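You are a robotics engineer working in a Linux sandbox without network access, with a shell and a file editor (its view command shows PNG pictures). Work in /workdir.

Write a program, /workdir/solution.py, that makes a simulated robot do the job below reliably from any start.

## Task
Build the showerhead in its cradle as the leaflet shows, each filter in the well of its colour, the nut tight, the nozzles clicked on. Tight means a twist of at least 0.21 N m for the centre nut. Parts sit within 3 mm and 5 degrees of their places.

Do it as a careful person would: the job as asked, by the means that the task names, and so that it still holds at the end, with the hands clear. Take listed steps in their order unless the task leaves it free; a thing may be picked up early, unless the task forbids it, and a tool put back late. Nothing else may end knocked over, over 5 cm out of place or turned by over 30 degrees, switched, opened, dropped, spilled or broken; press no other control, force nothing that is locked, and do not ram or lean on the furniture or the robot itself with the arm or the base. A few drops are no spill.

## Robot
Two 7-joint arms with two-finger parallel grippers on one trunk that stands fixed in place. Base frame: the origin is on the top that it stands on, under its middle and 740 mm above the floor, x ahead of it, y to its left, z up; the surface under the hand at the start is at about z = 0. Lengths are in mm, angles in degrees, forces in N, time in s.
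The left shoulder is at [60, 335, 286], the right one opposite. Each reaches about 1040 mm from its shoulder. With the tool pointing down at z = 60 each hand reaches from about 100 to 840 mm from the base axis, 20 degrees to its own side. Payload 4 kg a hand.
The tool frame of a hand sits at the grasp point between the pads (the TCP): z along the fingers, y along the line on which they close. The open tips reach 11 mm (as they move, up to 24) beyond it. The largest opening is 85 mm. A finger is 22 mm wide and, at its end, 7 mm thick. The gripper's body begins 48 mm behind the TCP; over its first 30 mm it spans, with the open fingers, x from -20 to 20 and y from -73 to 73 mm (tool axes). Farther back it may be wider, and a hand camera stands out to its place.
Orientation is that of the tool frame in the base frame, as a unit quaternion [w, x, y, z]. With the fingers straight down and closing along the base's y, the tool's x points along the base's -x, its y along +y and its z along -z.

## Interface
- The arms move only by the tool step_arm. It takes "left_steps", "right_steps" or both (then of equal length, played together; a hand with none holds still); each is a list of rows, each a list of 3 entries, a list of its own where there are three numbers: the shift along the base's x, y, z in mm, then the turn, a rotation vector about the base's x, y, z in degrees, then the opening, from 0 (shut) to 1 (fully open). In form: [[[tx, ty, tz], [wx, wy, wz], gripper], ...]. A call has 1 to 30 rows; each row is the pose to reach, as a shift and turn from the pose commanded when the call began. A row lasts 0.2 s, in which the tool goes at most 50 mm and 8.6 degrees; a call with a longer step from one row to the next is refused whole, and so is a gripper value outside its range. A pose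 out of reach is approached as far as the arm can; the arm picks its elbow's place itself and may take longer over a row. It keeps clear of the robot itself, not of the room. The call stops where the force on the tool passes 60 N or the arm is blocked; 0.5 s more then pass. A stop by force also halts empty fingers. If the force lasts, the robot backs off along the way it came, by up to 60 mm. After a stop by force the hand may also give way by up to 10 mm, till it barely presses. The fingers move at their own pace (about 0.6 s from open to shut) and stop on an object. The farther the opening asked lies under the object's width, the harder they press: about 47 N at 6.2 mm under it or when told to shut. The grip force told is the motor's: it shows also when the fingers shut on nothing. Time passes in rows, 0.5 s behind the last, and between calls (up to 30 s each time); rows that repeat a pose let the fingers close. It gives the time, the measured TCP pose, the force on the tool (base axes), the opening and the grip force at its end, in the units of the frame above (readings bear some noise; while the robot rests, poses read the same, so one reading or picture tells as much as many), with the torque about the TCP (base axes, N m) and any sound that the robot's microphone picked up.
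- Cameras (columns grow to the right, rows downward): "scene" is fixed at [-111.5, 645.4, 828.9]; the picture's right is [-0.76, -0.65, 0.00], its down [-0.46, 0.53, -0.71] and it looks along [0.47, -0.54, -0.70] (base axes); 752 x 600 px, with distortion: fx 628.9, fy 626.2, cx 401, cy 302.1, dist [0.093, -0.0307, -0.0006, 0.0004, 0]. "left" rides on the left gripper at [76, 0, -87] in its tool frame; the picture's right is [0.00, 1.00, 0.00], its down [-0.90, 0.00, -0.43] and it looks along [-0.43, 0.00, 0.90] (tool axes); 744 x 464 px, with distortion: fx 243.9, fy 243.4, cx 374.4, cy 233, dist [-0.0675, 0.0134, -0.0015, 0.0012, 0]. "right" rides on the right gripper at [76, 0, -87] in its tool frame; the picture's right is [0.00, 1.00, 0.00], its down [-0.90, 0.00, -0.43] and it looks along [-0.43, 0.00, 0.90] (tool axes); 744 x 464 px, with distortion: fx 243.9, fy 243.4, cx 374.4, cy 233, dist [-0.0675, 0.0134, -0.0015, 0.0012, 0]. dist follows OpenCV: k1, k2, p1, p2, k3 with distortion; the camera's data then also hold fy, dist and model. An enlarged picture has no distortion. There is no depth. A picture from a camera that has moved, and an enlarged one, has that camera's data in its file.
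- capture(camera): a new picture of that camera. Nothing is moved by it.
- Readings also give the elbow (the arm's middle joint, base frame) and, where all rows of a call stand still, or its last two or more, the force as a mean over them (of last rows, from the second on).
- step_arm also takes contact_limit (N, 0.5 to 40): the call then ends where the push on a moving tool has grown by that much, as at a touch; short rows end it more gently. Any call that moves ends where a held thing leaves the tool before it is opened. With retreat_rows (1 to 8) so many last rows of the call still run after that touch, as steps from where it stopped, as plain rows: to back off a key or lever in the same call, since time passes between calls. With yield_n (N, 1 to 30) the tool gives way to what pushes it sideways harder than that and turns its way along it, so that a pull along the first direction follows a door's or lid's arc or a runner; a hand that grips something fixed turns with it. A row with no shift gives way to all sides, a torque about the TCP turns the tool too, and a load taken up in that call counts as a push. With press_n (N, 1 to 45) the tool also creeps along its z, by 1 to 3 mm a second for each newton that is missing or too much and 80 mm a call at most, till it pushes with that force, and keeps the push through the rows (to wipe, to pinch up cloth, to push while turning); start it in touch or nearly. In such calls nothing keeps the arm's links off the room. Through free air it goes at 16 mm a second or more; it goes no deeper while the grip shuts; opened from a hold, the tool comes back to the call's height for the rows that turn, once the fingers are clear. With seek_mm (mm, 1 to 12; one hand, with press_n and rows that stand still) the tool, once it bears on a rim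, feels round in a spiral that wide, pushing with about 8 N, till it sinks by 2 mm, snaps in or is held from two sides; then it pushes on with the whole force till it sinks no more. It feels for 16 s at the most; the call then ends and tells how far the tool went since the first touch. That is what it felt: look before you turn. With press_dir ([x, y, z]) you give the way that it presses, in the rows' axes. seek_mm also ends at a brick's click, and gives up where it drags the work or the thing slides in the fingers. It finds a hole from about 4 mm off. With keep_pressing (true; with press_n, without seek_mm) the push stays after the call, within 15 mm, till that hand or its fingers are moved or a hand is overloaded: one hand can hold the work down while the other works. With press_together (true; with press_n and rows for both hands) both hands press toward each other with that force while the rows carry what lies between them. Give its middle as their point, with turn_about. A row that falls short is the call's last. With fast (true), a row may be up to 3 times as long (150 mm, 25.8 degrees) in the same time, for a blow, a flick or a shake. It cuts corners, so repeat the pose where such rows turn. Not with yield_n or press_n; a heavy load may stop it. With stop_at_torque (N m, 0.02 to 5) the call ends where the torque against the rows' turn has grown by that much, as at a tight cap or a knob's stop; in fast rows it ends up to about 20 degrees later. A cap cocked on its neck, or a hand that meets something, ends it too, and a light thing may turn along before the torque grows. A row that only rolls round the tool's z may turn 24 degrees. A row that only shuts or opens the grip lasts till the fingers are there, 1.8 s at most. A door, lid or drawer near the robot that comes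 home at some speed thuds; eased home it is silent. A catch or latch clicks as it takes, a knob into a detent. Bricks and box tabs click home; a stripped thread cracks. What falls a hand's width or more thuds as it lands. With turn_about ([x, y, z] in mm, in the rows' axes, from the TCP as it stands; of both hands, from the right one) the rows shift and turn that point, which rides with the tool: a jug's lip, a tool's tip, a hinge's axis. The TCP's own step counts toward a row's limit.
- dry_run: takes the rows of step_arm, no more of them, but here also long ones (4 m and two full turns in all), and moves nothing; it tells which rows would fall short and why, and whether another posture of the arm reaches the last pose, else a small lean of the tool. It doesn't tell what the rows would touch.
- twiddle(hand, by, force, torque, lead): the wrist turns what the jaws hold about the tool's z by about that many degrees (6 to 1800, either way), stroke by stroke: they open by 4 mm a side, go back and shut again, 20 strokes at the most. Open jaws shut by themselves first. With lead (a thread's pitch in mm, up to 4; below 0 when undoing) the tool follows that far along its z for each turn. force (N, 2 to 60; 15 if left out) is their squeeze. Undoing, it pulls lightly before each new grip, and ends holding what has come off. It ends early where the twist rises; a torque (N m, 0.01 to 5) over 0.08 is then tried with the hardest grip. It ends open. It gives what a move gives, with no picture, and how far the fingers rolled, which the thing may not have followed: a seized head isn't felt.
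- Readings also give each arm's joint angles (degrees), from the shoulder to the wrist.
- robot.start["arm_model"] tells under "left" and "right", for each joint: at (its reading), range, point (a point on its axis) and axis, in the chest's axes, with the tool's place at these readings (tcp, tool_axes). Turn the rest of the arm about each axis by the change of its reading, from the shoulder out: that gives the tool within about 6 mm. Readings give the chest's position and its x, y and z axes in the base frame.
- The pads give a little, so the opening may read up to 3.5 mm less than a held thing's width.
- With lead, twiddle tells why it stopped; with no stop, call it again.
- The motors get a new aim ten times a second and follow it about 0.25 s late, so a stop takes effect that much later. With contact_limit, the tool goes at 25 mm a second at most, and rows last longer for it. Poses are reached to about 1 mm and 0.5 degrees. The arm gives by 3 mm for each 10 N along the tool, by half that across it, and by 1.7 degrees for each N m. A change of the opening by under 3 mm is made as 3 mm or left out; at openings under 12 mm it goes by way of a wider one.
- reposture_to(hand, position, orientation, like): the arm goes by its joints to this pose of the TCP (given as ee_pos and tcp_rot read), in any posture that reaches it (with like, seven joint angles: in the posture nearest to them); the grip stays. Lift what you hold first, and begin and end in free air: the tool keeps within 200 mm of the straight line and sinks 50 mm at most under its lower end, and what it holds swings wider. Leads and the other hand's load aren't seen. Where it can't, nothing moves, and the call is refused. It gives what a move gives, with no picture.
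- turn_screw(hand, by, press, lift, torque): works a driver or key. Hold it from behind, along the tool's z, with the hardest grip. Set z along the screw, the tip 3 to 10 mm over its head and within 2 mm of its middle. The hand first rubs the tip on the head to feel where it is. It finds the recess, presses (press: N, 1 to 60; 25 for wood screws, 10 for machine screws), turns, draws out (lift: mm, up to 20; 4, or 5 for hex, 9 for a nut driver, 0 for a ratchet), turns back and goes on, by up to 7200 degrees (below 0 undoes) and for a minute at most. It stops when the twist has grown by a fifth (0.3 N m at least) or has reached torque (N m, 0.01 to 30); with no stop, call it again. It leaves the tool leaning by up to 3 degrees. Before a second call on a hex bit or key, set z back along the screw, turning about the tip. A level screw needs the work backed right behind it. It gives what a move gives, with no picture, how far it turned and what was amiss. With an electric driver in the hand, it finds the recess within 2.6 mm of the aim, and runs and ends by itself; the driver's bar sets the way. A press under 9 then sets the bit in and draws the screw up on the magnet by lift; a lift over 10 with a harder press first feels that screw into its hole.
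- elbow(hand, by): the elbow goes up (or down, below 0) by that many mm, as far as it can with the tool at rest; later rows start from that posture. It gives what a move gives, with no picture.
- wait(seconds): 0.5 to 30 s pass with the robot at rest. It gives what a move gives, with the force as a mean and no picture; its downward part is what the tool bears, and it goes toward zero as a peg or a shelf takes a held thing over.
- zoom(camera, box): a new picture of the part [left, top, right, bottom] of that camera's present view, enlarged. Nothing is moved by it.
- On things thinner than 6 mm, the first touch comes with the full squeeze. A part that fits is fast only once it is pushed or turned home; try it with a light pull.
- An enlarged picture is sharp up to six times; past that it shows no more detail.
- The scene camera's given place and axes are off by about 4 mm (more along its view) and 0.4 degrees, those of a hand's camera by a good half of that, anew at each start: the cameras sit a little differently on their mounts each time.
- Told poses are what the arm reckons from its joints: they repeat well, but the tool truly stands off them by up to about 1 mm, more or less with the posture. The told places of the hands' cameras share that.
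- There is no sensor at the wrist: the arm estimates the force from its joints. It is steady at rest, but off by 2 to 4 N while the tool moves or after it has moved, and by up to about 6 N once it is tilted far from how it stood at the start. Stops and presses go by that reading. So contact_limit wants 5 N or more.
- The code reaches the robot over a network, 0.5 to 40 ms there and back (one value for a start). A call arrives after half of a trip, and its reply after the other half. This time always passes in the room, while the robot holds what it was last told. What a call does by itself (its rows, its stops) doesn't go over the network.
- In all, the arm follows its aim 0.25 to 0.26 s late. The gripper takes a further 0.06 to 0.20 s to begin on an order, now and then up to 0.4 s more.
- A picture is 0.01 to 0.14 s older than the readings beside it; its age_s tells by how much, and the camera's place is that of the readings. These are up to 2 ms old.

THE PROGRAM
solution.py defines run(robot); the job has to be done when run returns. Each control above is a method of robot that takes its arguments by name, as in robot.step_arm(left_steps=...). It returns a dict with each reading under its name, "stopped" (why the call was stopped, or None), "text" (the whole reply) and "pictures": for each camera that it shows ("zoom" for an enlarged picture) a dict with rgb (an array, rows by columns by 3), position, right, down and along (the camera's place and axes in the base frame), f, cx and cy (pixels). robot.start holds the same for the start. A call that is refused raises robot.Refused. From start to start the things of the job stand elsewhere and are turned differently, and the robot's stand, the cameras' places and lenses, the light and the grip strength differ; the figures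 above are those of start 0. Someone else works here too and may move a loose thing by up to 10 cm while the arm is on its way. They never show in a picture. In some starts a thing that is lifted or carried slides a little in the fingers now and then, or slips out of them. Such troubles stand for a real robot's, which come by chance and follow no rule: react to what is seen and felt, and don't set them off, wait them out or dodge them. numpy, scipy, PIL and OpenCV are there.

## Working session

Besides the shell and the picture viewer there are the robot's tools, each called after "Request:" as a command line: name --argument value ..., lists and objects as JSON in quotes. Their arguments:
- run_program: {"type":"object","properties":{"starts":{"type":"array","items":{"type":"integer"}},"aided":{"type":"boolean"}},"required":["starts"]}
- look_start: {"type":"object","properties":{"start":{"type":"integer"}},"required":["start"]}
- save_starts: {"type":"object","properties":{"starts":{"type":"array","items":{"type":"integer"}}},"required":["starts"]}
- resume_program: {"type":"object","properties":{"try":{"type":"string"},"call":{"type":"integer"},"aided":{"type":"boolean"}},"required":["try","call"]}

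Start 0 reads:
t: 0.0
left_ee_pos: [434.6, 148.4, 266.4]
left_tcp_rot: [0.001, 0.002, 1.0, 0.001]
left_wrist_force: [0.0, 0.0, 0.0]
left_torque: [0.0, 0.0, 0.0]
left_width: 85.1
left_grasp_force: 0.1
left_joint angles: [-0.3, 20.8, -36.1, 93.1, 13.0, 70.3, 141.7]
left_elbow: [205.9, 337.1, 680.0]
right_ee_pos: [485.9, -244.6, 288.1]
right_tcp_rot: [0.001, 0.0, 1.0, 0.0]
right_wrist_force: [0.0, 0.0, 0.0]
right_torque: [0.0, 0.0, 0.0]
right_width: 85.1
right_grasp_force: 0.1
right_joint angles: [-29.0, 32.1, -66.2, 86.5, 29.6, 80.6, 141.2]
right_elbow: [246.8, -444.0, 645.0]
chest position: [-0.0, -0.0, 285.8]
chest axes: [[1.0, 0.0, 0.0], [0.0, 1.0, 0.0], [0.0, 0.0, 1.0]]
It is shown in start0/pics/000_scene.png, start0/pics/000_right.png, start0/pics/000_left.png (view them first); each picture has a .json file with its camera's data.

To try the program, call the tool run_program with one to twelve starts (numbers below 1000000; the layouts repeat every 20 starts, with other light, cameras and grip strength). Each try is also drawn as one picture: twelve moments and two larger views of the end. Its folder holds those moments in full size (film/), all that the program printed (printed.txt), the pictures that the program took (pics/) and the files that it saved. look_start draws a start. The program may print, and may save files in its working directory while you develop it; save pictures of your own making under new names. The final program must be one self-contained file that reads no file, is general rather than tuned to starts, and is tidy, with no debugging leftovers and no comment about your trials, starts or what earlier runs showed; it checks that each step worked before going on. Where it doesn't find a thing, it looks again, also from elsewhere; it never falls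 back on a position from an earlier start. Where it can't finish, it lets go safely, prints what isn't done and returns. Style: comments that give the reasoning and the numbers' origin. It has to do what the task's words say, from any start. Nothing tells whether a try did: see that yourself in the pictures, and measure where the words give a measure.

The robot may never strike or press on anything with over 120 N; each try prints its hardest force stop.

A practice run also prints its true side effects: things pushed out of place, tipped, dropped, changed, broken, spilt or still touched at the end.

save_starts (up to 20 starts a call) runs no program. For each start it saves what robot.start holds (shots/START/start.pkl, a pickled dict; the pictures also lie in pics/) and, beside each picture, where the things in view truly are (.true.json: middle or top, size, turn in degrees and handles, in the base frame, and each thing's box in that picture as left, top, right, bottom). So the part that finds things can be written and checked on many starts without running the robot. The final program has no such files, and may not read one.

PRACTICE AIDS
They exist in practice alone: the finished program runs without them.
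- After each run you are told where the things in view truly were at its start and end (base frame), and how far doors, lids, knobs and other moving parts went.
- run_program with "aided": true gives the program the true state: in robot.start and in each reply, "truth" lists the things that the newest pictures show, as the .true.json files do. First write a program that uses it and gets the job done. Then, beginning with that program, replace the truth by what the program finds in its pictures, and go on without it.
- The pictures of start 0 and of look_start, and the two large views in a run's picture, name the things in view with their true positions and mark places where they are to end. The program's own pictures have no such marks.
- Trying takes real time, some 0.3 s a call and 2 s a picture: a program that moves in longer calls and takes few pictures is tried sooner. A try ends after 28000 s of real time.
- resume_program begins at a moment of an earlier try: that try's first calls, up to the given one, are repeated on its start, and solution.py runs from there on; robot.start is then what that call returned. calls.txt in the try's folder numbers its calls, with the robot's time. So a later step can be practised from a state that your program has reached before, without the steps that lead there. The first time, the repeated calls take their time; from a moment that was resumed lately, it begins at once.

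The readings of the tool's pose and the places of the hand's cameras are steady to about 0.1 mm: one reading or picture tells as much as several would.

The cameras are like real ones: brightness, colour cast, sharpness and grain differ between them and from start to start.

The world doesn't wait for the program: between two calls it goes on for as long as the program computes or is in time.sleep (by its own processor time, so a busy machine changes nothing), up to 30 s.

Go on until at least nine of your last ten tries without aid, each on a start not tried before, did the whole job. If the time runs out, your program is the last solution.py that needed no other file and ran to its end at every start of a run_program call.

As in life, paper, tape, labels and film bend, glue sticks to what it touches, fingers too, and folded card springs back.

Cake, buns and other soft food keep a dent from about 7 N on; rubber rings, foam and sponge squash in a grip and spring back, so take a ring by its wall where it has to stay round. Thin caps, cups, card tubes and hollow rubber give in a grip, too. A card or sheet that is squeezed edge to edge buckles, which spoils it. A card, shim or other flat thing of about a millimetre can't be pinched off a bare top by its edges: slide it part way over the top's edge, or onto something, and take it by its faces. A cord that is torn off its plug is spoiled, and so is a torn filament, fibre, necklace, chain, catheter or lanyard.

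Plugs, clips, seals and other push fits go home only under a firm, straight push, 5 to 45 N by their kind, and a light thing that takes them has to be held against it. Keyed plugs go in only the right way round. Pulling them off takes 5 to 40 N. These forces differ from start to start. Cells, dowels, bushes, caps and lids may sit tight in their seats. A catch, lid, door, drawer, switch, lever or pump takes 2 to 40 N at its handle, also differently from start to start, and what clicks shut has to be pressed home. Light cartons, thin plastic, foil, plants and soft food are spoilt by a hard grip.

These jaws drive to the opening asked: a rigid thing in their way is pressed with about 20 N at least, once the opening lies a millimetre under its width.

```bash
cd /workdir; ls -laR . | head -50; cat start0/pics/*.json; nproc; free -g; python3 -c "import cv2, scipy, numpy; print(cv2.__version__, scipy.__version__, numpy.__version__)"
```

```text
.:
total 16
drwxr-xr-x  4 agent agent 4096 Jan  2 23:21 .
drwxr-xr-x 22 root  root  4096 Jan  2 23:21 ..
drwxr-xr-x  2 agent agent 4096 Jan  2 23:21 pics
drwxr-xr-x  3 agent agent 4096 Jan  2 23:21 start0

./pics:
total 8
drwxr-xr-x 2 agent agent 4096 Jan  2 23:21 .
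drwxr-xr-x 4 agent agent 4096 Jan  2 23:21 ..

./start0:
total 12
drwxr-xr-x 3 agent agent 4096 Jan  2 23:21 .
drwxr-xr-x 4 agent agent 4096 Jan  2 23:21 ..
drwxr-xr-x 2 agent agent 4096 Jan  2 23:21 pics

./start0/pics:
total 1564
drwxr-xr-x 2 agent agent   4096 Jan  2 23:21 .
drwxr-xr-x 3 agent agent   4096 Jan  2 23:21 ..
-rw-r--r-- 1 agent agent    270 Jan  1  1970 000_left.json
-rw-r--r-- 1 agent agent 494282 Jan  1  1970 000_left.png
-rw-r--r-- 1 agent agent    271 Jan  1  1970 000_right.json
-rw-r--r-- 1 agent agent 447635 Jan  1  1970 000_right.png
-rw-r--r-- 1 agent agent    274 Jan  1  1970 000_scene.json
-rw-r--r-- 1 agent agent 634715 Jan  1  1970 000_scene.png
{"position": [358.6, 148.3, 353.3], "right": [0.0012, 1.0, 0.0012], "down": [0.9018, -0.0016, 0.4319], "along": [0.432, 0.0005, -0.9018], "f": 243.9, "cx": 374.4, "cy": 233.0, "fy": 243.4, "dist": [-0.0675, 0.0134, -0.0015, 0.0012, 0], "model": "radial", "age_s": 0.052}{"position": [409.9, -243.2, 375.4], "right": [-0.0011, 1.0, 0.0007], "down": [0.9016, 0.0007, 0.4327], "along": [0.4327, 0.0011, -0.9016], "f": 243.9, "cx": 374.4, "cy": 233.0, "fy": 243.4, "dist": [-0.0675, 0.0134, -0.0015, 0.0012, 0], "model": "radial", "age_s": 0.05}{"position": [-111.5, 645.4, 828.9], "right": [-0.7573, -0.6531, 0.0], "down": [-0.4573, 0.5302, -0.714], "along": [0.4663, -0.5407, -0.7002], "f": 628.9, "cx": 401.0, "cy": 302.1, "fy": 626.2, "dist": [0.093, -0.0307, -0.0006, 0.0004, 0], "model": "radial", "age_s": 0.119}2
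               total        used        free      shared  buff/cache   available
Mem:               3           0           3           0           0           3
Swap:              0           0           0
4.12.0 1.16.1 2.3.5
```

View /workdir/start0/pics/000_scene.png

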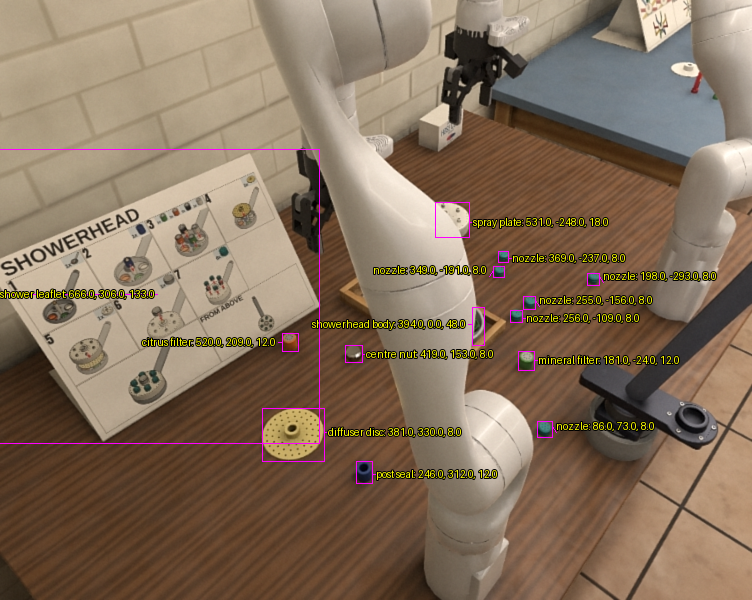

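View /workdir/start0/pics/000_right.png

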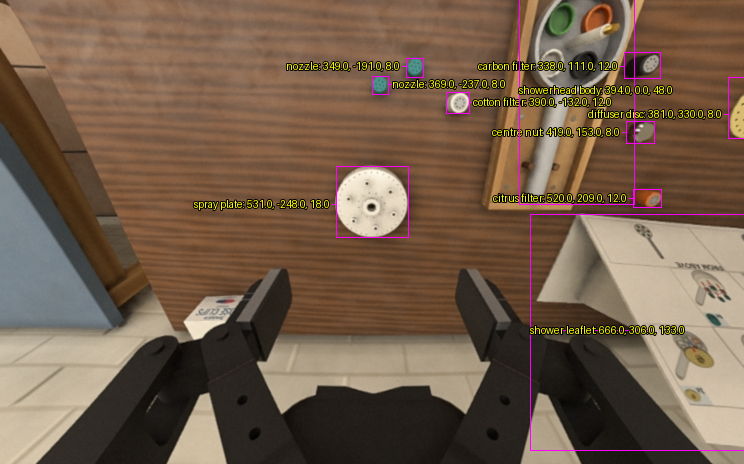

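View /workdir/start0/pics/000_left.png

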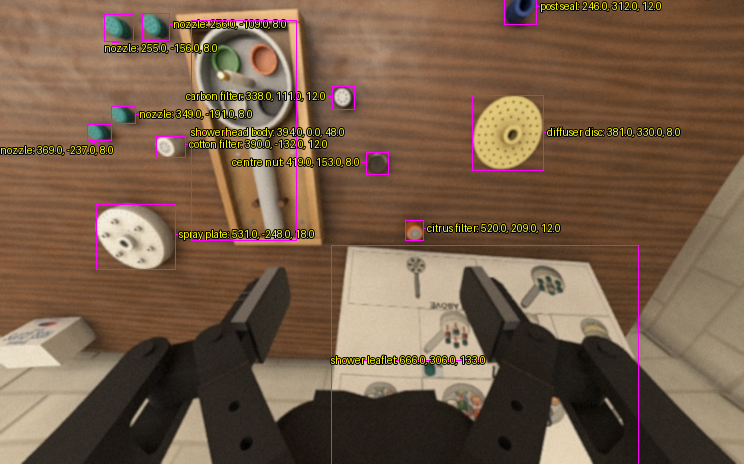

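Request:
save_starts --starts '[0,1,2,3,4,5,6,7,8,9,10,11,12,13,14,15,16,17,18,19]'

```text
shots/0: start.pkl, pics/000_scene.true.json, pics/000_right.true.json, pics/000_left.true.json
shots/1: start.pkl, pics/000_scene.true.json, pics/000_right.true.json, pics/000_left.true.json
shots/2: start.pkl, pics/000_scene.true.json, pics/000_right.true.json, pics/000_left.true.json
shots/3: start.pkl, pics/000_scene.true.json, pics/000_right.true.json, pics/000_left.true.json
shots/4: start.pkl, pics/000_scene.true.json, pics/000_right.true.json, pics/000_left.true.json
shots/5: start.pkl, pics/000_scene.true.json, pics/000_right.true.json, pics/000_left.true.json
shots/6: start.pkl, pics/000_scene.true.json, pics/000_right.true.json, pics/000_left.true.json
shots/7: start.pkl, pics/000_scene.true.json, pics/000_right.true.json, pics/000_left.true.json
shots/8: start.pkl, pics/000_scene.true.json, pics/000_right.true.json, pics/000_left.true.json
shots/9: start.pkl, pics/000_scene.true.json, pics/000_right.true.json, pics/000_left.true.json
shots/10: start.pkl, pics/000_scene.true.json, pics/000_right.true.json, pics/000_left.true.json
shots/11: start.pkl, pics/000_scene.true.json, pics/000_right.true.json, pics/000_left.true.json
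shots/12: start.pkl, pics/000_scene.true.json, pics/000_right.true.json, pics/000_left.true.json
shots/13: start.pkl, pics/000_scene.true.json, pics/000_right.true.json, pics/000_left.true.json
shots/14: start.pkl, pics/000_scene.true.json, pics/000_right.true.json, pics/000_left.true.json
shots/15: start.pkl, pics/000_scene.true.json, pics/000_right.true.json, pics/000_left.true.json
shots/16: start.pkl, pics/000_scene.true.json, pics/000_right.true.json, pics/000_left.true.json
shots/17: start.pkl, pics/000_scene.true.json, pics/000_right.true.json, pics/000_left.true.json
shots/18: start.pkl, pics/000_scene.true.json, pics/000_right.true.json, pics/000_left.true.json
shots/19: start.pkl, pics/000_scene.true.json, pics/000_right.true.json, pics/000_left.true.json
```

```bash
cd /workdir; ls -R shots/0; cat shots/0/pics/000_left.true.json; echo; python3 -c "
import pickle
s=pickle.load(open('shots/0/start.pkl','rb'))
for k,v in s.items():
    if k=='pictures':
        for c,p in v.items(): print(c,{a:(b if a!='rgb' else b.shape) for a,b in p.items()})
    else: print(k,':',v)
"
```

```text
shots/0:
pics
start.pkl

shots/0/pics:
000_left.json
000_left.png
000_left.true.json
000_right.json
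000_right.png
000_right.true.json
000_scene.json
000_scene.png
000_scene.true.json
{"time_s": 0.0, "things": [{"name": "post seal", "centre": [246.0, 312.0, 12.0], "size": [22.0, 22.0, 24.0], "yaw": -158.0, "tilt": 0, "foot_top_z": [0.0, 24.0], "box": [504, -8, 536, 24]}, {"name": "cotton filter", "centre": [390.0, -132.0, 12.0], "size": [24.0, 24.0, 24.0], "yaw": -128.0, "tilt": 0, "foot_top_z": [0.0, 24.0], "box": [156, 136, 185, 157]}, {"name": "carbon filter", "centre": [338.0, 111.0, 12.0], "size": [24.0, 24.0, 24.0], "yaw": -18.0, "tilt": 0, "foot_top_z": [0.0, 24.0], "box": [332, 86, 354, 109]}, {"name": "citrus filter", "centre": [520.0, 209.0, 12.0], "size": [24.0, 24.0, 24.0], "yaw": -79.0, "tilt": 0, "foot_top_z": [0.0, 24.0], "box": [405, 220, 423, 240]}, {"name": "mineral filter", "centre": [181.0, -24.0, 12.0], "size": [24.0, 24.0, 24.0], "yaw": 118.0, "tilt": 0, "foot_top_z": [0.0, 24.0]}, {"name": "diffuser disc", "centre": [381.0, 330.0, 8.0], "size": [94.0, 94.0, 16.0], "yaw": -148.0, "tilt": 0, "foot_top_z": [0.0, 16.0], "handles": [[381.0, 330.0, 10.0]], "box": [472, 95, 543, 170]}, {"name": "spray plate", "centre": [531.0, -248.0, 18.0], "size": [110.0, 110.0, 35.0], "yaw": -110.0, "tilt": 0, "foot_top_z": [0.0, 35.0], "handles": [[531.0, -248.0, 30.0]], "box": [96, 204, 175, 269]}, {"name": "nozzle", "centre": [86.0, 73.0, 8.0], "size": [20.0, 20.0, 15.0], "yaw": -61.0, "tilt": 0, "foot_top_z": [0.0, 15.0]}, {"name": "nozzle", "centre": [198.0, -293.0, 8.0], "size": [20.0, 20.0, 15.0], "yaw": 38.0, "tilt": 0, "foot_top_z": [0.0, 15.0]}, {"name": "nozzle", "centre": [255.0, -156.0, 8.0], "size": [20.0, 20.0, 15.0], "yaw": 69.0, "tilt": 0, "foot_top_z": [0.0, 15.0], "box": [104, 14, 133, 41]}, {"name": "nozzle", "centre": [369.0, -237.0, 8.0], "size":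 [20.0, 20.0, 15.0], "yaw": -164.0, "tilt": 0, "foot_top_z": [0.0, 15.0], "box": [87, 124, 111, 140]}, {"name": "nozzle", "centre": [256.0, -109.0, 8.0], "size": [20.0, 20.0, 15.0], "yaw": 107.0, "tilt": 0, "foot_top_z": [0.0, 15.0], "box": [142, 13, 169, 40]}, {"name": "nozzle", "centre": [349.0, -191.0, 8.0], "size": [20.0, 20.0, 15.0], "yaw": 140.0, "tilt": 0, "foot_top_z": [0.0, 15.0], "box": [111, 106, 135, 123]}, {"name": "centre nut", "centre": [419.0, 153.0, 8.0], "size": [28.0, 28.0, 16.0], "yaw": 113.0, "tilt": 0, "foot_top_z": [0.0, 16.0], "box": [366, 152, 388, 174]}, {"name": "showerhead body", "centre": [394.0, 0.0, 48.0], "size": [110.0, 259.0, 71.0], "yaw": -90.0, "tilt": 0, "foot_top_z": [12.0, 83.0], "box": [191, 20, 296, 240]}, {"name": "shower leaflet", "centre": [666.0, 306.0, 133.0], "size": [420.0, 193.0, 265.0], "yaw": -95.0, "tilt": 0, "foot_top_z": [0.0, 265.0], "box": [331, 245, 638, 474]}]}
stopped : None
text : t: 0.0
left_ee_pos: [434.6, 148.4, 266.4]
left_tcp_rot: [0.001, 0.002, 1.0, 0.001]
left_wrist_force: [0.0, 0.0, 0.0]
left_torque: [0.0, 0.0, 0.0]
left_width: 85.1
left_grasp_force: 0.1
left_joint angles: [-0.3, 20.8, -36.1, 93.1, 13.0, 70.3, 141.7]
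left_elbow: [205.9, 337.1, 680.0]
right_ee_pos: [485.9, -244.6, 288.1]
right_tcp_rot: [0.001, 0.0, 1.0, 0.0]
right_wrist_force: [0.0, 0.0, 0.0]
right_torque: [0.0, 0.0, 0.0]
right_width: 85.1
right_grasp_force: 0.1
right_joint angles: [-29.0, 32.1, -66.2, 86.5, 29.6, 80.6, 141.2]
right_elbow: [246.8, -444.0, 645.0]
chest position: [-0.0, -0.0, 285.8]
chest axes: [[1.0, 0.0, 0.0], [0.0, 1.0, 0.0], [0.0, 0.0, 1.0]]
t : 0.0
left_ee_pos : [434.6, 148.4, 266.4]
left_tcp_rot : [0.001, 0.002, 1.0, 0.001]
left_wrist_force : [0.0, 0.0, 0.0]
left_torque : [0.0, 0.0, 0.0]
left_width : 85.1
left_grasp_force : 0.1
left_joint angles : [-0.3, 20.8, -36.1, 93.1, 13.0, 70.3, 141.7]
left_elbow : [205.9, 337.1, 680.0]
right_ee_pos : [485.9, -244.6, 288.1]
right_tcp_rot : [0.001, 0.0, 1.0, 0.0]
right_wrist_force : [0.0, 0.0, 0.0]
right_torque : [0.0, 0.0, 0.0]
right_width : 85.1
right_grasp_force : 0.1
right_joint angles : [-29.0, 32.1, -66.2, 86.5, 29.6, 80.6, 141.2]
right_elbow : [246.8, -444.0, 645.0]
chest position : [-0.0, -0.0, 285.8]
chest axes : [[1.0, 0.0, 0.0], [0.0, 1.0, 0.0], [0.0, 0.0, 1.0]]
scene {'position': array([-111.5,  645.4,  828.9]), 'right': array([-0.7573, -0.6531,  0.    ]), 'down': array([-0.4573,  0.5302, -0.714 ]), 'along': array([ 0.4663, -0.5407, -0.7002]), 'f': 628.9, 'cx': 401.0, 'cy': 302.1, 'fy': 626.2, 'dist': array([ 0.093 , -0.0307, -0.0006,  0.0004,  0.    ]), 'model': 'radial', 'age_s': 0.119, 'rgb': (600, 752, 3)}
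right {'position': array([ 409.9, -243.2,  375.4]), 'right': array([-1.1e-03,  1.0e+00,  7.0e-04]), 'down': array([9.016e-01, 7.000e-04, 4.327e-01]), 'along': array([ 0.4327,  0.0011, -0.9016]), 'f': 243.9, 'cx': 374.4, 'cy': 233.0, 'fy': 243.4, 'dist': array([-0.0675,  0.0134, -0.0015,  0.0012,  0.    ]), 'model': 'radial', 'age_s': 0.05, 'rgb': (464, 744, 3)}
left {'position': array([358.6, 148.3, 353.3]), 'right': array([0.0012, 1.    , 0.0012]), 'down': array([ 0.9018, -0.0016,  0.4319]), 'along': array([ 4.320e-01,  5.000e-04, -9.018e-01]), 'f': 243.9, 'cx': 374.4, 'cy': 233.0, 'fy': 243.4, 'dist': array([-0.0675,  0.0134, -0.0015,  0.0012,  0.    ]), 'model': 'radial', 'age_s': 0.052, 'rgb': (464, 744, 3)}
arm_model : {'left': {'at': [-0.33, 20.82, -36.15, 93.09, 12.97, 70.28, 141.72], 'range': [[-175.0, 175.0], [-126.0, 126.0], [-175.0, 175.0], [2.0, 145.0], [-175.0, 175.0], [-117.0, 117.0], [-175.0, 175.0]], 'point': [[60.0, 330.0, -128.3], [60.0, 335.4, 0.0], [134.7, 342.2, 196.7], [206.0, 337.4, 394.7], [356.3, 210.4, 325.7], [434.4, 148.3, 290.0], [434.5, 148.3, 122.6]], 'axis': [[0.0, 0.0, -1.0], [-0.0057, 1.0, 0.0], [0.3554, 0.002, 0.9347], [0.5467, 0.8106, -0.2097], [0.7378, -0.5848, -0.337], [0.6216, 0.7833, 0.0016], [0.0013, 0.001, -1.0]], 'slides': [False, False, False, False, False, False, False], 'tcp': [434.6, 148.5, -19.5], 'tool_axes': [[-1.0, 0.0026, -0.0013], [0.0026, 1.0, 0.001], [0.0013, 0.001, -1.0]]}, 'right': {'at': [-28.97, 32.08, -66.23, 86.47, 29.56, 80.59, 141.19], 'range': [[-175.0, 175.0], [-126.0, 126.0], [-175.0, 175.0], [2.0, 145.0], [-175.0, 175.0], [-117.0, 117.0], [-175.0, 175.0]], 'point': [[60.0, -330.0, -128.3], [57.4, -334.7, 0.0], [152.1, -394.4, 178.3], [246.7, -443.9, 359.6], [404.0, -310.4, 329.1], [485.3, -244.7, 312.0],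 [485.6, -244.5, 144.5]], 'axis': [[0.0, 0.0, 1.0], [0.4843, 0.8749, 0.0], [-0.4647, 0.2572, -0.8473], [-0.4832, 0.7282, 0.4861], [-0.7692, -0.6183, 0.1615], [-0.6266, 0.7793, -0.0009], [-0.0021, -0.0006, 1.0]], 'slides': [False, False, False, False, False, False, False], 'tcp': [485.9, -244.4, 2.5], 'tool_axes': [[-1.0, 0.0001, -0.0021], [0.0001, 1.0, 0.0006], [0.0021, 0.0006, -1.0]]}}
```

```bash
cd /workdir; python3 -c "
import json,pickle
for s in range(20):
    st=pickle.load(open(f'shots/{s}/start.pkl','rb'))
    T={}
    for c in ['scene','left','right']:
        for t in json.load(open(f'shots/{s}/pics/000_{c}.true.json'))['things']:
            T[(t['name'],tuple(t['centre']))]=t
    print('---',s,st['left_ee_pos'],st['right_ee_pos'],st['chest position'],st['pictures']['scene']['position'],st['pictures']['left']['f'],st['pictures']['left']['rgb'].shape,st['pictures']['scene']['f'], st['arm_model']['left']['point'][1])
    print('  '+'; '.join(f\"{t['name'].split()[0]} {[int(x) for x in t['centre'][:2]]}\"+(f\" {t['size']} {t['yaw']} {t['foot_top_z']}\" if t['name'] in ('showerhead body','shower leaflet') else '')+(' TILT' if t['tilt'] else '') for t in T.values()))
"; python3 -c "
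import json
S={}
for s in range(20):
    for c in ['scene','left','right']:
        for t in json.load(open(f'/workdir/shots/{s}/pics/000_{c}.true.json'))['things']:
            S.setdefault(t['name'],set()).add((tuple(t['size']),tuple(t['foot_top_z'])))
for k,v in S.items(): print(k,v)
"
python3 -c "
from PIL import Image
for k in range(2):
    im=Image.new('RGB',(4*500,3*400))
    for i in range(10):
        im.paste(Image.open(f'/workdir/shots/{k*10+i}/pics/000_scene.png').resize((500,400)),((i%4)*500,(i//4)*400))
    im.save(f'/tmp/m{k}.png')
"
```

```text
--- 0 [434.6, 148.4, 266.4] [485.9, -244.6, 288.1] [-0.0, -0.0, 285.8] [-111.5  645.4  828.9] 243.9 (464, 744, 3) 628.9 [60.0, 335.4, 0.0]
  post [246, 312]; cotton [390, -132]; carbon [338, 111]; citrus [520, 209]; mineral [181, -24]; diffuser [381, 330]; spray [531, -248]; nozzle [86, 73]; nozzle [198, -293]; nozzle [255, -156]; nozzle [369, -237]; nozzle [256, -109]; nozzle [349, -191]; centre [419, 153]; showerhead [394, 0] [110.0, 259.0, 71.0] -90.0 [12.0, 83.0]; shower [666, 306] [420.0, 193.0, 265.0] -95.0 [0.0, 265.0]
--- 1 [442.1, 127.0, 272.0] [472.5, -268.5, 290.2] [0.0, 0.2, 285.9] [-283.3 -428.2  843.9] 243.9 (464, 744, 3) 697.8 [60.4, 335.4, 0.0]
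  post [312, 310]; cotton [145, 159]; carbon [301, 238]; citrus [192, 247]; mineral [312, 155]; diffuser [283, 454]; spray [390, -246]; nozzle [134, 24]; nozzle [349, -133]; nozzle [204, -156]; nozzle [199, -84]; nozzle [262, -150]; nozzle [351, -339]; centre [198, 41]; showerhead [394, 0] [110.0, 259.0, 71.0] -90.0 [12.0, 83.0]; shower [537, 356] [420.0, 193.0, 265.0] -93.0 [0.0, 265.0]
--- 2 [459.9, 7.9, 363.4] [504.0, -431.7, 273.2] [0.0, 0.0, 285.9] [-106.2 -538.5  947.9] 243.9 (464, 744, 3) 668.8 [63.4, 334.2, 0.0]
  post [254, -186]; cotton [340, 370]; carbon [233, 349]; citrus [243, 186]; mineral [194, 133]; diffuser [380, 494]; spray [345, -315]; nozzle [370, -119]; nozzle [272, -93]; nozzle [172, -173]; nozzle [205, 24]; nozzle [538, -169]; nozzle [221, -77]; centre [481, -59]; showerhead [394, 50] [110.0, 259.0, 71.0] -90.0 [12.0, 83.0]; hose [760, -480]
--- 3 [418.6, 189.6, 346.1] [432.5, -153.8, 333.9] [0.0, -0.1, 285.9] [ -79.6   82.4 1069.9] 243.9 (464, 744, 3) 714.1 [57.7, 334.9, 0.0]
  post [191, 133]; cotton [164, 332]; carbon [162, 80]; citrus [357, 263]; mineral [502, 169]; diffuser [414, 389]; spray [353, -258]; nozzle [281, 109]; nozzle [197, -197]; nozzle [193, -51]; nozzle [385, -112]; nozzle [405, 177]; nozzle [335, 112]; centre [126, 217]; showerhead [394, 0] [110.0, 259.0, 71.0] -90.0 [12.0, 83.0]; shower [685, 290] [420.0, 193.0, 265.0] -85.0 [0.0, 265.0]
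--- 4 [452.3, 83.8, 316.0] [448.1, -307.9, 311.4] [-0.0, 0.2, 286.0] [-141.9 -661.7 1174.2] 243.9 (464, 744, 3) 832.9 [61.6, 335.1, 0.0]
  post [247, -63]; cotton [229, 243]; carbon [305, 284]; citrus [162, 149]; mineral [139, 274]; diffuser [221, 462]; spray [441, -141]; nozzle [103, -31]; nozzle [136, -127]; nozzle [386, -4]; nozzle [231, -190]; nozzle [62, -149]; centre [364, 250]; showerhead [344, 100] [110.0, 259.0, 71.0] -90.0 [12.0, 83.0]; shower [637, 353] [420.0, 193.0, 265.0] -82.0 [0.0, 265.0]; hose [710, -430]
--- 5 [426.5, 459.8, 277.3] [455.2, -64.3, 363.2] [0.1, 0.1, 285.7] [-186.  -350.   961.1] 243.9 (464, 744, 3) 821.8 [62.7, 334.6, 0.0]
  post [237, 296]; cotton [285, 224]; carbon [88, 191]; citrus [117, 113]; mineral [141, 336]; diffuser [387, 362]; spray [304, -80]; nozzle [334, -245]; nozzle [199, -59]; nozzle [439, 15]; nozzle [117, 4]; nozzle [188, 2]; nozzle [355, 223]; centre [407, 266]; shower [613, 401] [420.0, 193.0, 265.0] -100.0 [0.0, 265.0]; showerhead [344, 100] [110.0, 259.0, 71.0] -90.0 [12.0, 83.0]
--- 6 [539.0, 70.8, 313.6] [426.8, -338.0, 304.1] [0.0, -0.0, 285.9] [ -70.6  -78.  1047.6] 243.9 (464, 744, 3) 589.2 [61.3, 335.2, 0.0]
  post [323, 253]; cotton [218, 163]; carbon [115, 277]; citrus [143, -1]; mineral [62, 75]; diffuser [325, 157]; spray [236, -288]; nozzle [258, 266]; nozzle [159, -201]; nozzle [432, -237]; nozzle [222, -165]; nozzle [445, 39]; nozzle [376, -189]; centre [334, 52]; shower [523, 304] [420.0, 193.0, 265.0] -86.0 [0.0, 265.0]; showerhead [344, -50] [110.0, 259.0, 71.0] -90.0 [12.0, 83.0]
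--- 7 [390.8, 496.5, 318.4] [375.9, 16.9, 285.9] [0.1, -0.0, 285.7] [-663.5   19.7  559.3] 243.9 (464, 744, 3) 738.1 [61.3, 335.2, 0.0]
  post [339, 369]; cotton [398, 517]; carbon [330, 266]; citrus [423, 441]; mineral [434, 346]; diffuser [473, 239]; spray [29, 174]; nozzle [240, 308]; nozzle [82, -63]; nozzle [266, 279]; nozzle [197, -113]; nozzle [130, -202]; nozzle [171, 193]; centre [218, -47]; showerhead [350, 75] [110.0, 259.0, 71.0] -135.0 [12.0, 83.0]; shower [725, 184] [420.0, 193.0, 265.0] -140.0 [0.0, 265.0]
--- 8 [406.6, 215.3, 309.8] [488.5, -238.1, 322.1] [0.1, 0.0, 285.9] [ 138.5 -100.2 1048.1] 243.9 (464, 744, 3) 563.7 [56.8, 334.3, 0.0]
  post [356, -17]; cotton [436, 323]; carbon [168, 369]; citrus [462, -37]; mineral [354, 274]; diffuser [416, 456]; spray [426, -185]; nozzle [103, -81]; nozzle [75, -179]; nozzle [543, -47]; nozzle [289, -36]; nozzle [304, -91]; nozzle [300, 226]; centre [248, 345]; showerhead [394, 100] [110.0, 259.0, 71.0] -90.0 [12.0, 83.0]; shower [618, 416] [420.0, 193.0, 265.0] -78.0 [0.0, 265.0]
--- 9 [422.6, 181.6, 337.5] [446.4, -112.7, 327.0] [0.1, -0.2, 285.9] [ -47.4 -132.3 1137.3] 243.9 (464, 744, 3) 674.1 [59.3, 335.3, 0.0]
  post [253, 448]; cotton [240, 165]; carbon [330, 215]; citrus [119, 125]; mineral [310, 143]; diffuser [194, 266]; spray [420, -243]; nozzle [291, -264]; nozzle [227, -218]; nozzle [489, -85]; nozzle [244, -345]; nozzle [63, -165]; nozzle [183, -169]; centre [338, -71]; showerhead [344, 50] [110.0, 259.0, 71.0] -90.0 [12.0, 83.0]; shower [591, 368] [420.0, 193.0, 265.0] -88.0 [0.0, 265.0]
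--- 10 [361.7, 105.2, 346.9] [400.9, -223.9, 362.1] [0.0, 0.1, 285.7] [-185.3 -416.4  938.3] 243.9 (464, 744, 3) 767.3 [61.6, 335.1, 0.0]
  post [430, -62]; cotton [275, 292]; carbon [147, 305]; citrus [166, 51]; mineral [357, 248]; diffuser [303, 454]; spray [373, -252]; nozzle [219, 247]; nozzle [124, -275]; nozzle [474, -2]; nozzle [284, -65]; nozzle [190, -196]; nozzle [290, 14]; centre [224, 126]; showerhead [394, 100] [110.0, 259.0, 71.0] -90.0 [12.0, 83.0]
--- 11 [457.2, 50.8, 363.6] [527.9, -528.9, 276.3] [0.0, 0.0, 285.7] [-108.5   -7.8 1132.1] 243.9 (464, 744, 3) 832.9 [62.2, 334.9, 0.0]
  post [238, 161]; cotton [406, 225]; carbon [383, 172]; citrus [222, -178]; mineral [163, 50]; diffuser [298, 265]; spray [375, -249]; nozzle [244, -354]; nozzle [119, -198]; nozzle [218, 16]; nozzle [187, -67]; nozzle [241, -231]; nozzle [189, -249]; centre [397, 77]; hose [760, -580]; showerhead [394, -50] [110.0, 259.0, 71.0] -90.0 [12.0, 83.0]
--- 12 [366.5, 84.9, 356.7] [468.0, -274.9, 320.4] [0.2, -0.0, 285.8] [-632.4 -832.8  971. ] 243.9 (464, 744, 3) 832.9 [62.2, 334.9, 0.0]
  post [311, 311]; cotton [485, 225]; carbon [191, -61]; mineral [479, 99]; diffuser [344, 120]; spray [383, -276]; nozzle [549, -261]; nozzle [357, 29]; nozzle [293, -231]; nozzle [412, -493]; nozzle [177, -396]; nozzle [499, 14]; centre [233, 23]; showerhead [394, -100] [110.0, 259.0, 71.0] -90.0 [12.0, 83.0]; shower [682, 188] [420.0, 193.0, 265.0] -102.0 [0.0, 265.0]
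--- 13 [497.1, 220.0, 298.4] [429.5, -164.3, 345.3] [-0.1, -0.0, 285.8] [-296.  -377.3  767. ] 243.9 (464, 744, 3) 832.9 [57.7, 334.9, 0.0]
  post [210, -89]; cotton [293, 162]; carbon [171, 324]; citrus [347, 231]; mineral [217, 126]; diffuser [276, 335]; spray [517, -194]; nozzle [175, 74]; nozzle [326, -92]; nozzle [355, -223]; nozzle [262, -224]; nozzle [131, 101]; nozzle [504, 157]; centre [393, -85]; shower [647, 380] [420.0, 193.0, 265.0] -93.0 [0.0, 265.0]; showerhead [394, 50] [110.0, 259.0, 71.0] -90.0 [12.0, 83.0]
--- 14 [454.7, 357.3, 262.3] [449.7, -93.4, 258.4] [0.1, -0.0, 285.9] [  80.8 -119.7 1081.1] 243.9 (464, 744, 3) 647.8 [63.6, 334.0, 0.0]
  post [145, 231]; cotton [330, 213]; carbon [397, 290]; citrus [203, 187]; mineral [240, 291]; diffuser [312, 401]; spray [286, -136]; nozzle [512, -71]; nozzle [209, 74]; nozzle [119, 25]; nozzle [417, -29]; nozzle [116, -134]; nozzle [443, -73]; centre [336, 286]; shower [683, 363] [420.0, 193.0, 265.0] -81.0 [0.0, 265.0]; showerhead [394, 100] [110.0, 259.0, 71.0] -90.0 [12.0, 83.0]
--- 15 [340.7, 526.5, 363.9] [376.2, 5.2, 363.9] [0.0, -0.1, 285.8] [-224.1  115.7 1000.4] 243.9 (464, 744, 3) 676.8 [58.2, 335.1, 0.0]
  post [272, 387]; cotton [465, 405]; carbon [471, 308]; citrus [408, 463]; mineral [412, 561]; diffuser [643, 382]; spray [245, -118]; nozzle [402, -29]; nozzle [496, 213]; nozzle [188, 205]; nozzle [388, 35]; nozzle [219, 131]; nozzle [531, 243]; centre [309, 344]; showerhead [420, 145] [110.0, 259.0, 71.0] -135.0 [12.0, 83.0]
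--- 16 [433.7, 150.8, 327.8] [500.6, -211.5, 269.7] [0.2, 0.0, 285.8] [-383.6 -528.1  696.5] 243.9 (464, 744, 3) 778.1 [60.8, 335.3, 0.0]
  post [283, 350]; cotton [171, 231]; carbon [355, 206]; citrus [239, -39]; mineral [284, 280]; diffuser [371, 324]; spray [222, -310]; nozzle [388, -62]; nozzle [440, 3]; nozzle [262, -133]; nozzle [332, -223]; nozzle [168, -77]; nozzle [393, -16]; centre [402, 470]; showerhead [394, 100] [110.0, 259.0, 71.0] -90.0 [12.0, 83.0]; hose [760, -430]
--- 17 [457.1, 48.0, 363.9] [414.3, -352.5, 315.7] [0.1, 0.1, 285.9] [-329.9 -752.7  667.5] 243.9 (464, 744, 3) 646.5 [62.4, 334.8, 0.0]
  post [232, 175]; cotton [142, -160]; carbon [224, 27]; citrus [139, 256]; mineral [309, 213]; diffuser [353, 81]; spray [441, -413]; nozzle [282, -360]; nozzle [155, -63]; nozzle [309, -209]; nozzle [426, -235]; nozzle [471, -231]; nozzle [234, -243]; centre [171, 75]; shower [668, 182] [420.0, 193.0, 265.0] -98.0 [0.0, 265.0]; showerhead [394, -100] [110.0, 259.0, 71.0] -90.0 [12.0, 83.0]
--- 18 [501.6, 376.1, 281.5] [434.4, -151.5, 255.0] [-0.0, -0.1, 285.8] [-253.5 -529.7  702.1] 243.9 (464, 744, 3) 780.7 [63.0, 334.5, 0.0]
  cotton [271, 412]; carbon [369, 250]; citrus [145, 9]; mineral [149, 146]; diffuser [374, 339]; spray [462, -75]; nozzle [114, 198]; nozzle [261, 318]; nozzle [302, -199]; nozzle [305, -9]; nozzle [295, -73]; nozzle [103, 133]; centre [218, 244]; shower [579, 440] [420.0, 193.0, 265.0] -84.0 [0.0, 265.0]; showerhead [344, 150] [110.0, 259.0, 71.0] -90.0 [12.0, 83.0]; hose [710, -380]
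--- 19 [365.5, 89.3, 353.6] [423.0, -341.3, 255.9] [0.0, 0.0, 285.9] [ 194.4 -960.1  374.8] 243.9 (464, 744, 3) 832.9 [62.1, 334.9, 0.0]
  post [414, 245]; cotton [339, 136]; carbon [480, 13]; citrus [187, 270]; mineral [250, 63]; diffuser [125, 61]; spray [442, -324]; nozzle [173, -63]; nozzle [160, -108]; nozzle [300, -352]; nozzle [293, -279]; nozzle [313, 19]; nozzle [218, -192]; centre [368, 63]; showerhead [394, -100] [110.0, 259.0, 71.0] -90.0 [12.0, 83.0]; shower [689, 184] [420.0, 193.0, 265.0] -84.0 [0.0, 265.0]
post seal {((22.0, 22.0, 24.0), (0.0, 24.0))}
cotton filter {((24.0, 24.0, 24.0), (0.0, 24.0))}
carbon filter {((24.0, 24.0, 24.0), (0.0, 24.0))}
citrus filter {((24.0, 24.0, 24.0), (0.0, 24.0))}
mineral filter {((24.0, 24.0, 24.0), (0.0, 24.0))}
diffuser disc {((94.0, 94.0, 16.0), (0.0, 16.0))}
spray plate {((110.0, 110.0, 35.0), (0.0, 35.0))}
nozzle {((20.0, 20.0, 15.0), (0.0, 15.0))}
centre nut {((28.0, 28.0, 16.0), (0.0, 16.0))}
showerhead body {((110.0, 259.0, 71.0), (12.0, 83.0))}
shower leaflet {((420.0, 193.0, 265.0), (0.0, 265.0))}
hose clips box {((110.0, 60.0, 70.0), (0.0, 70.0))}
```

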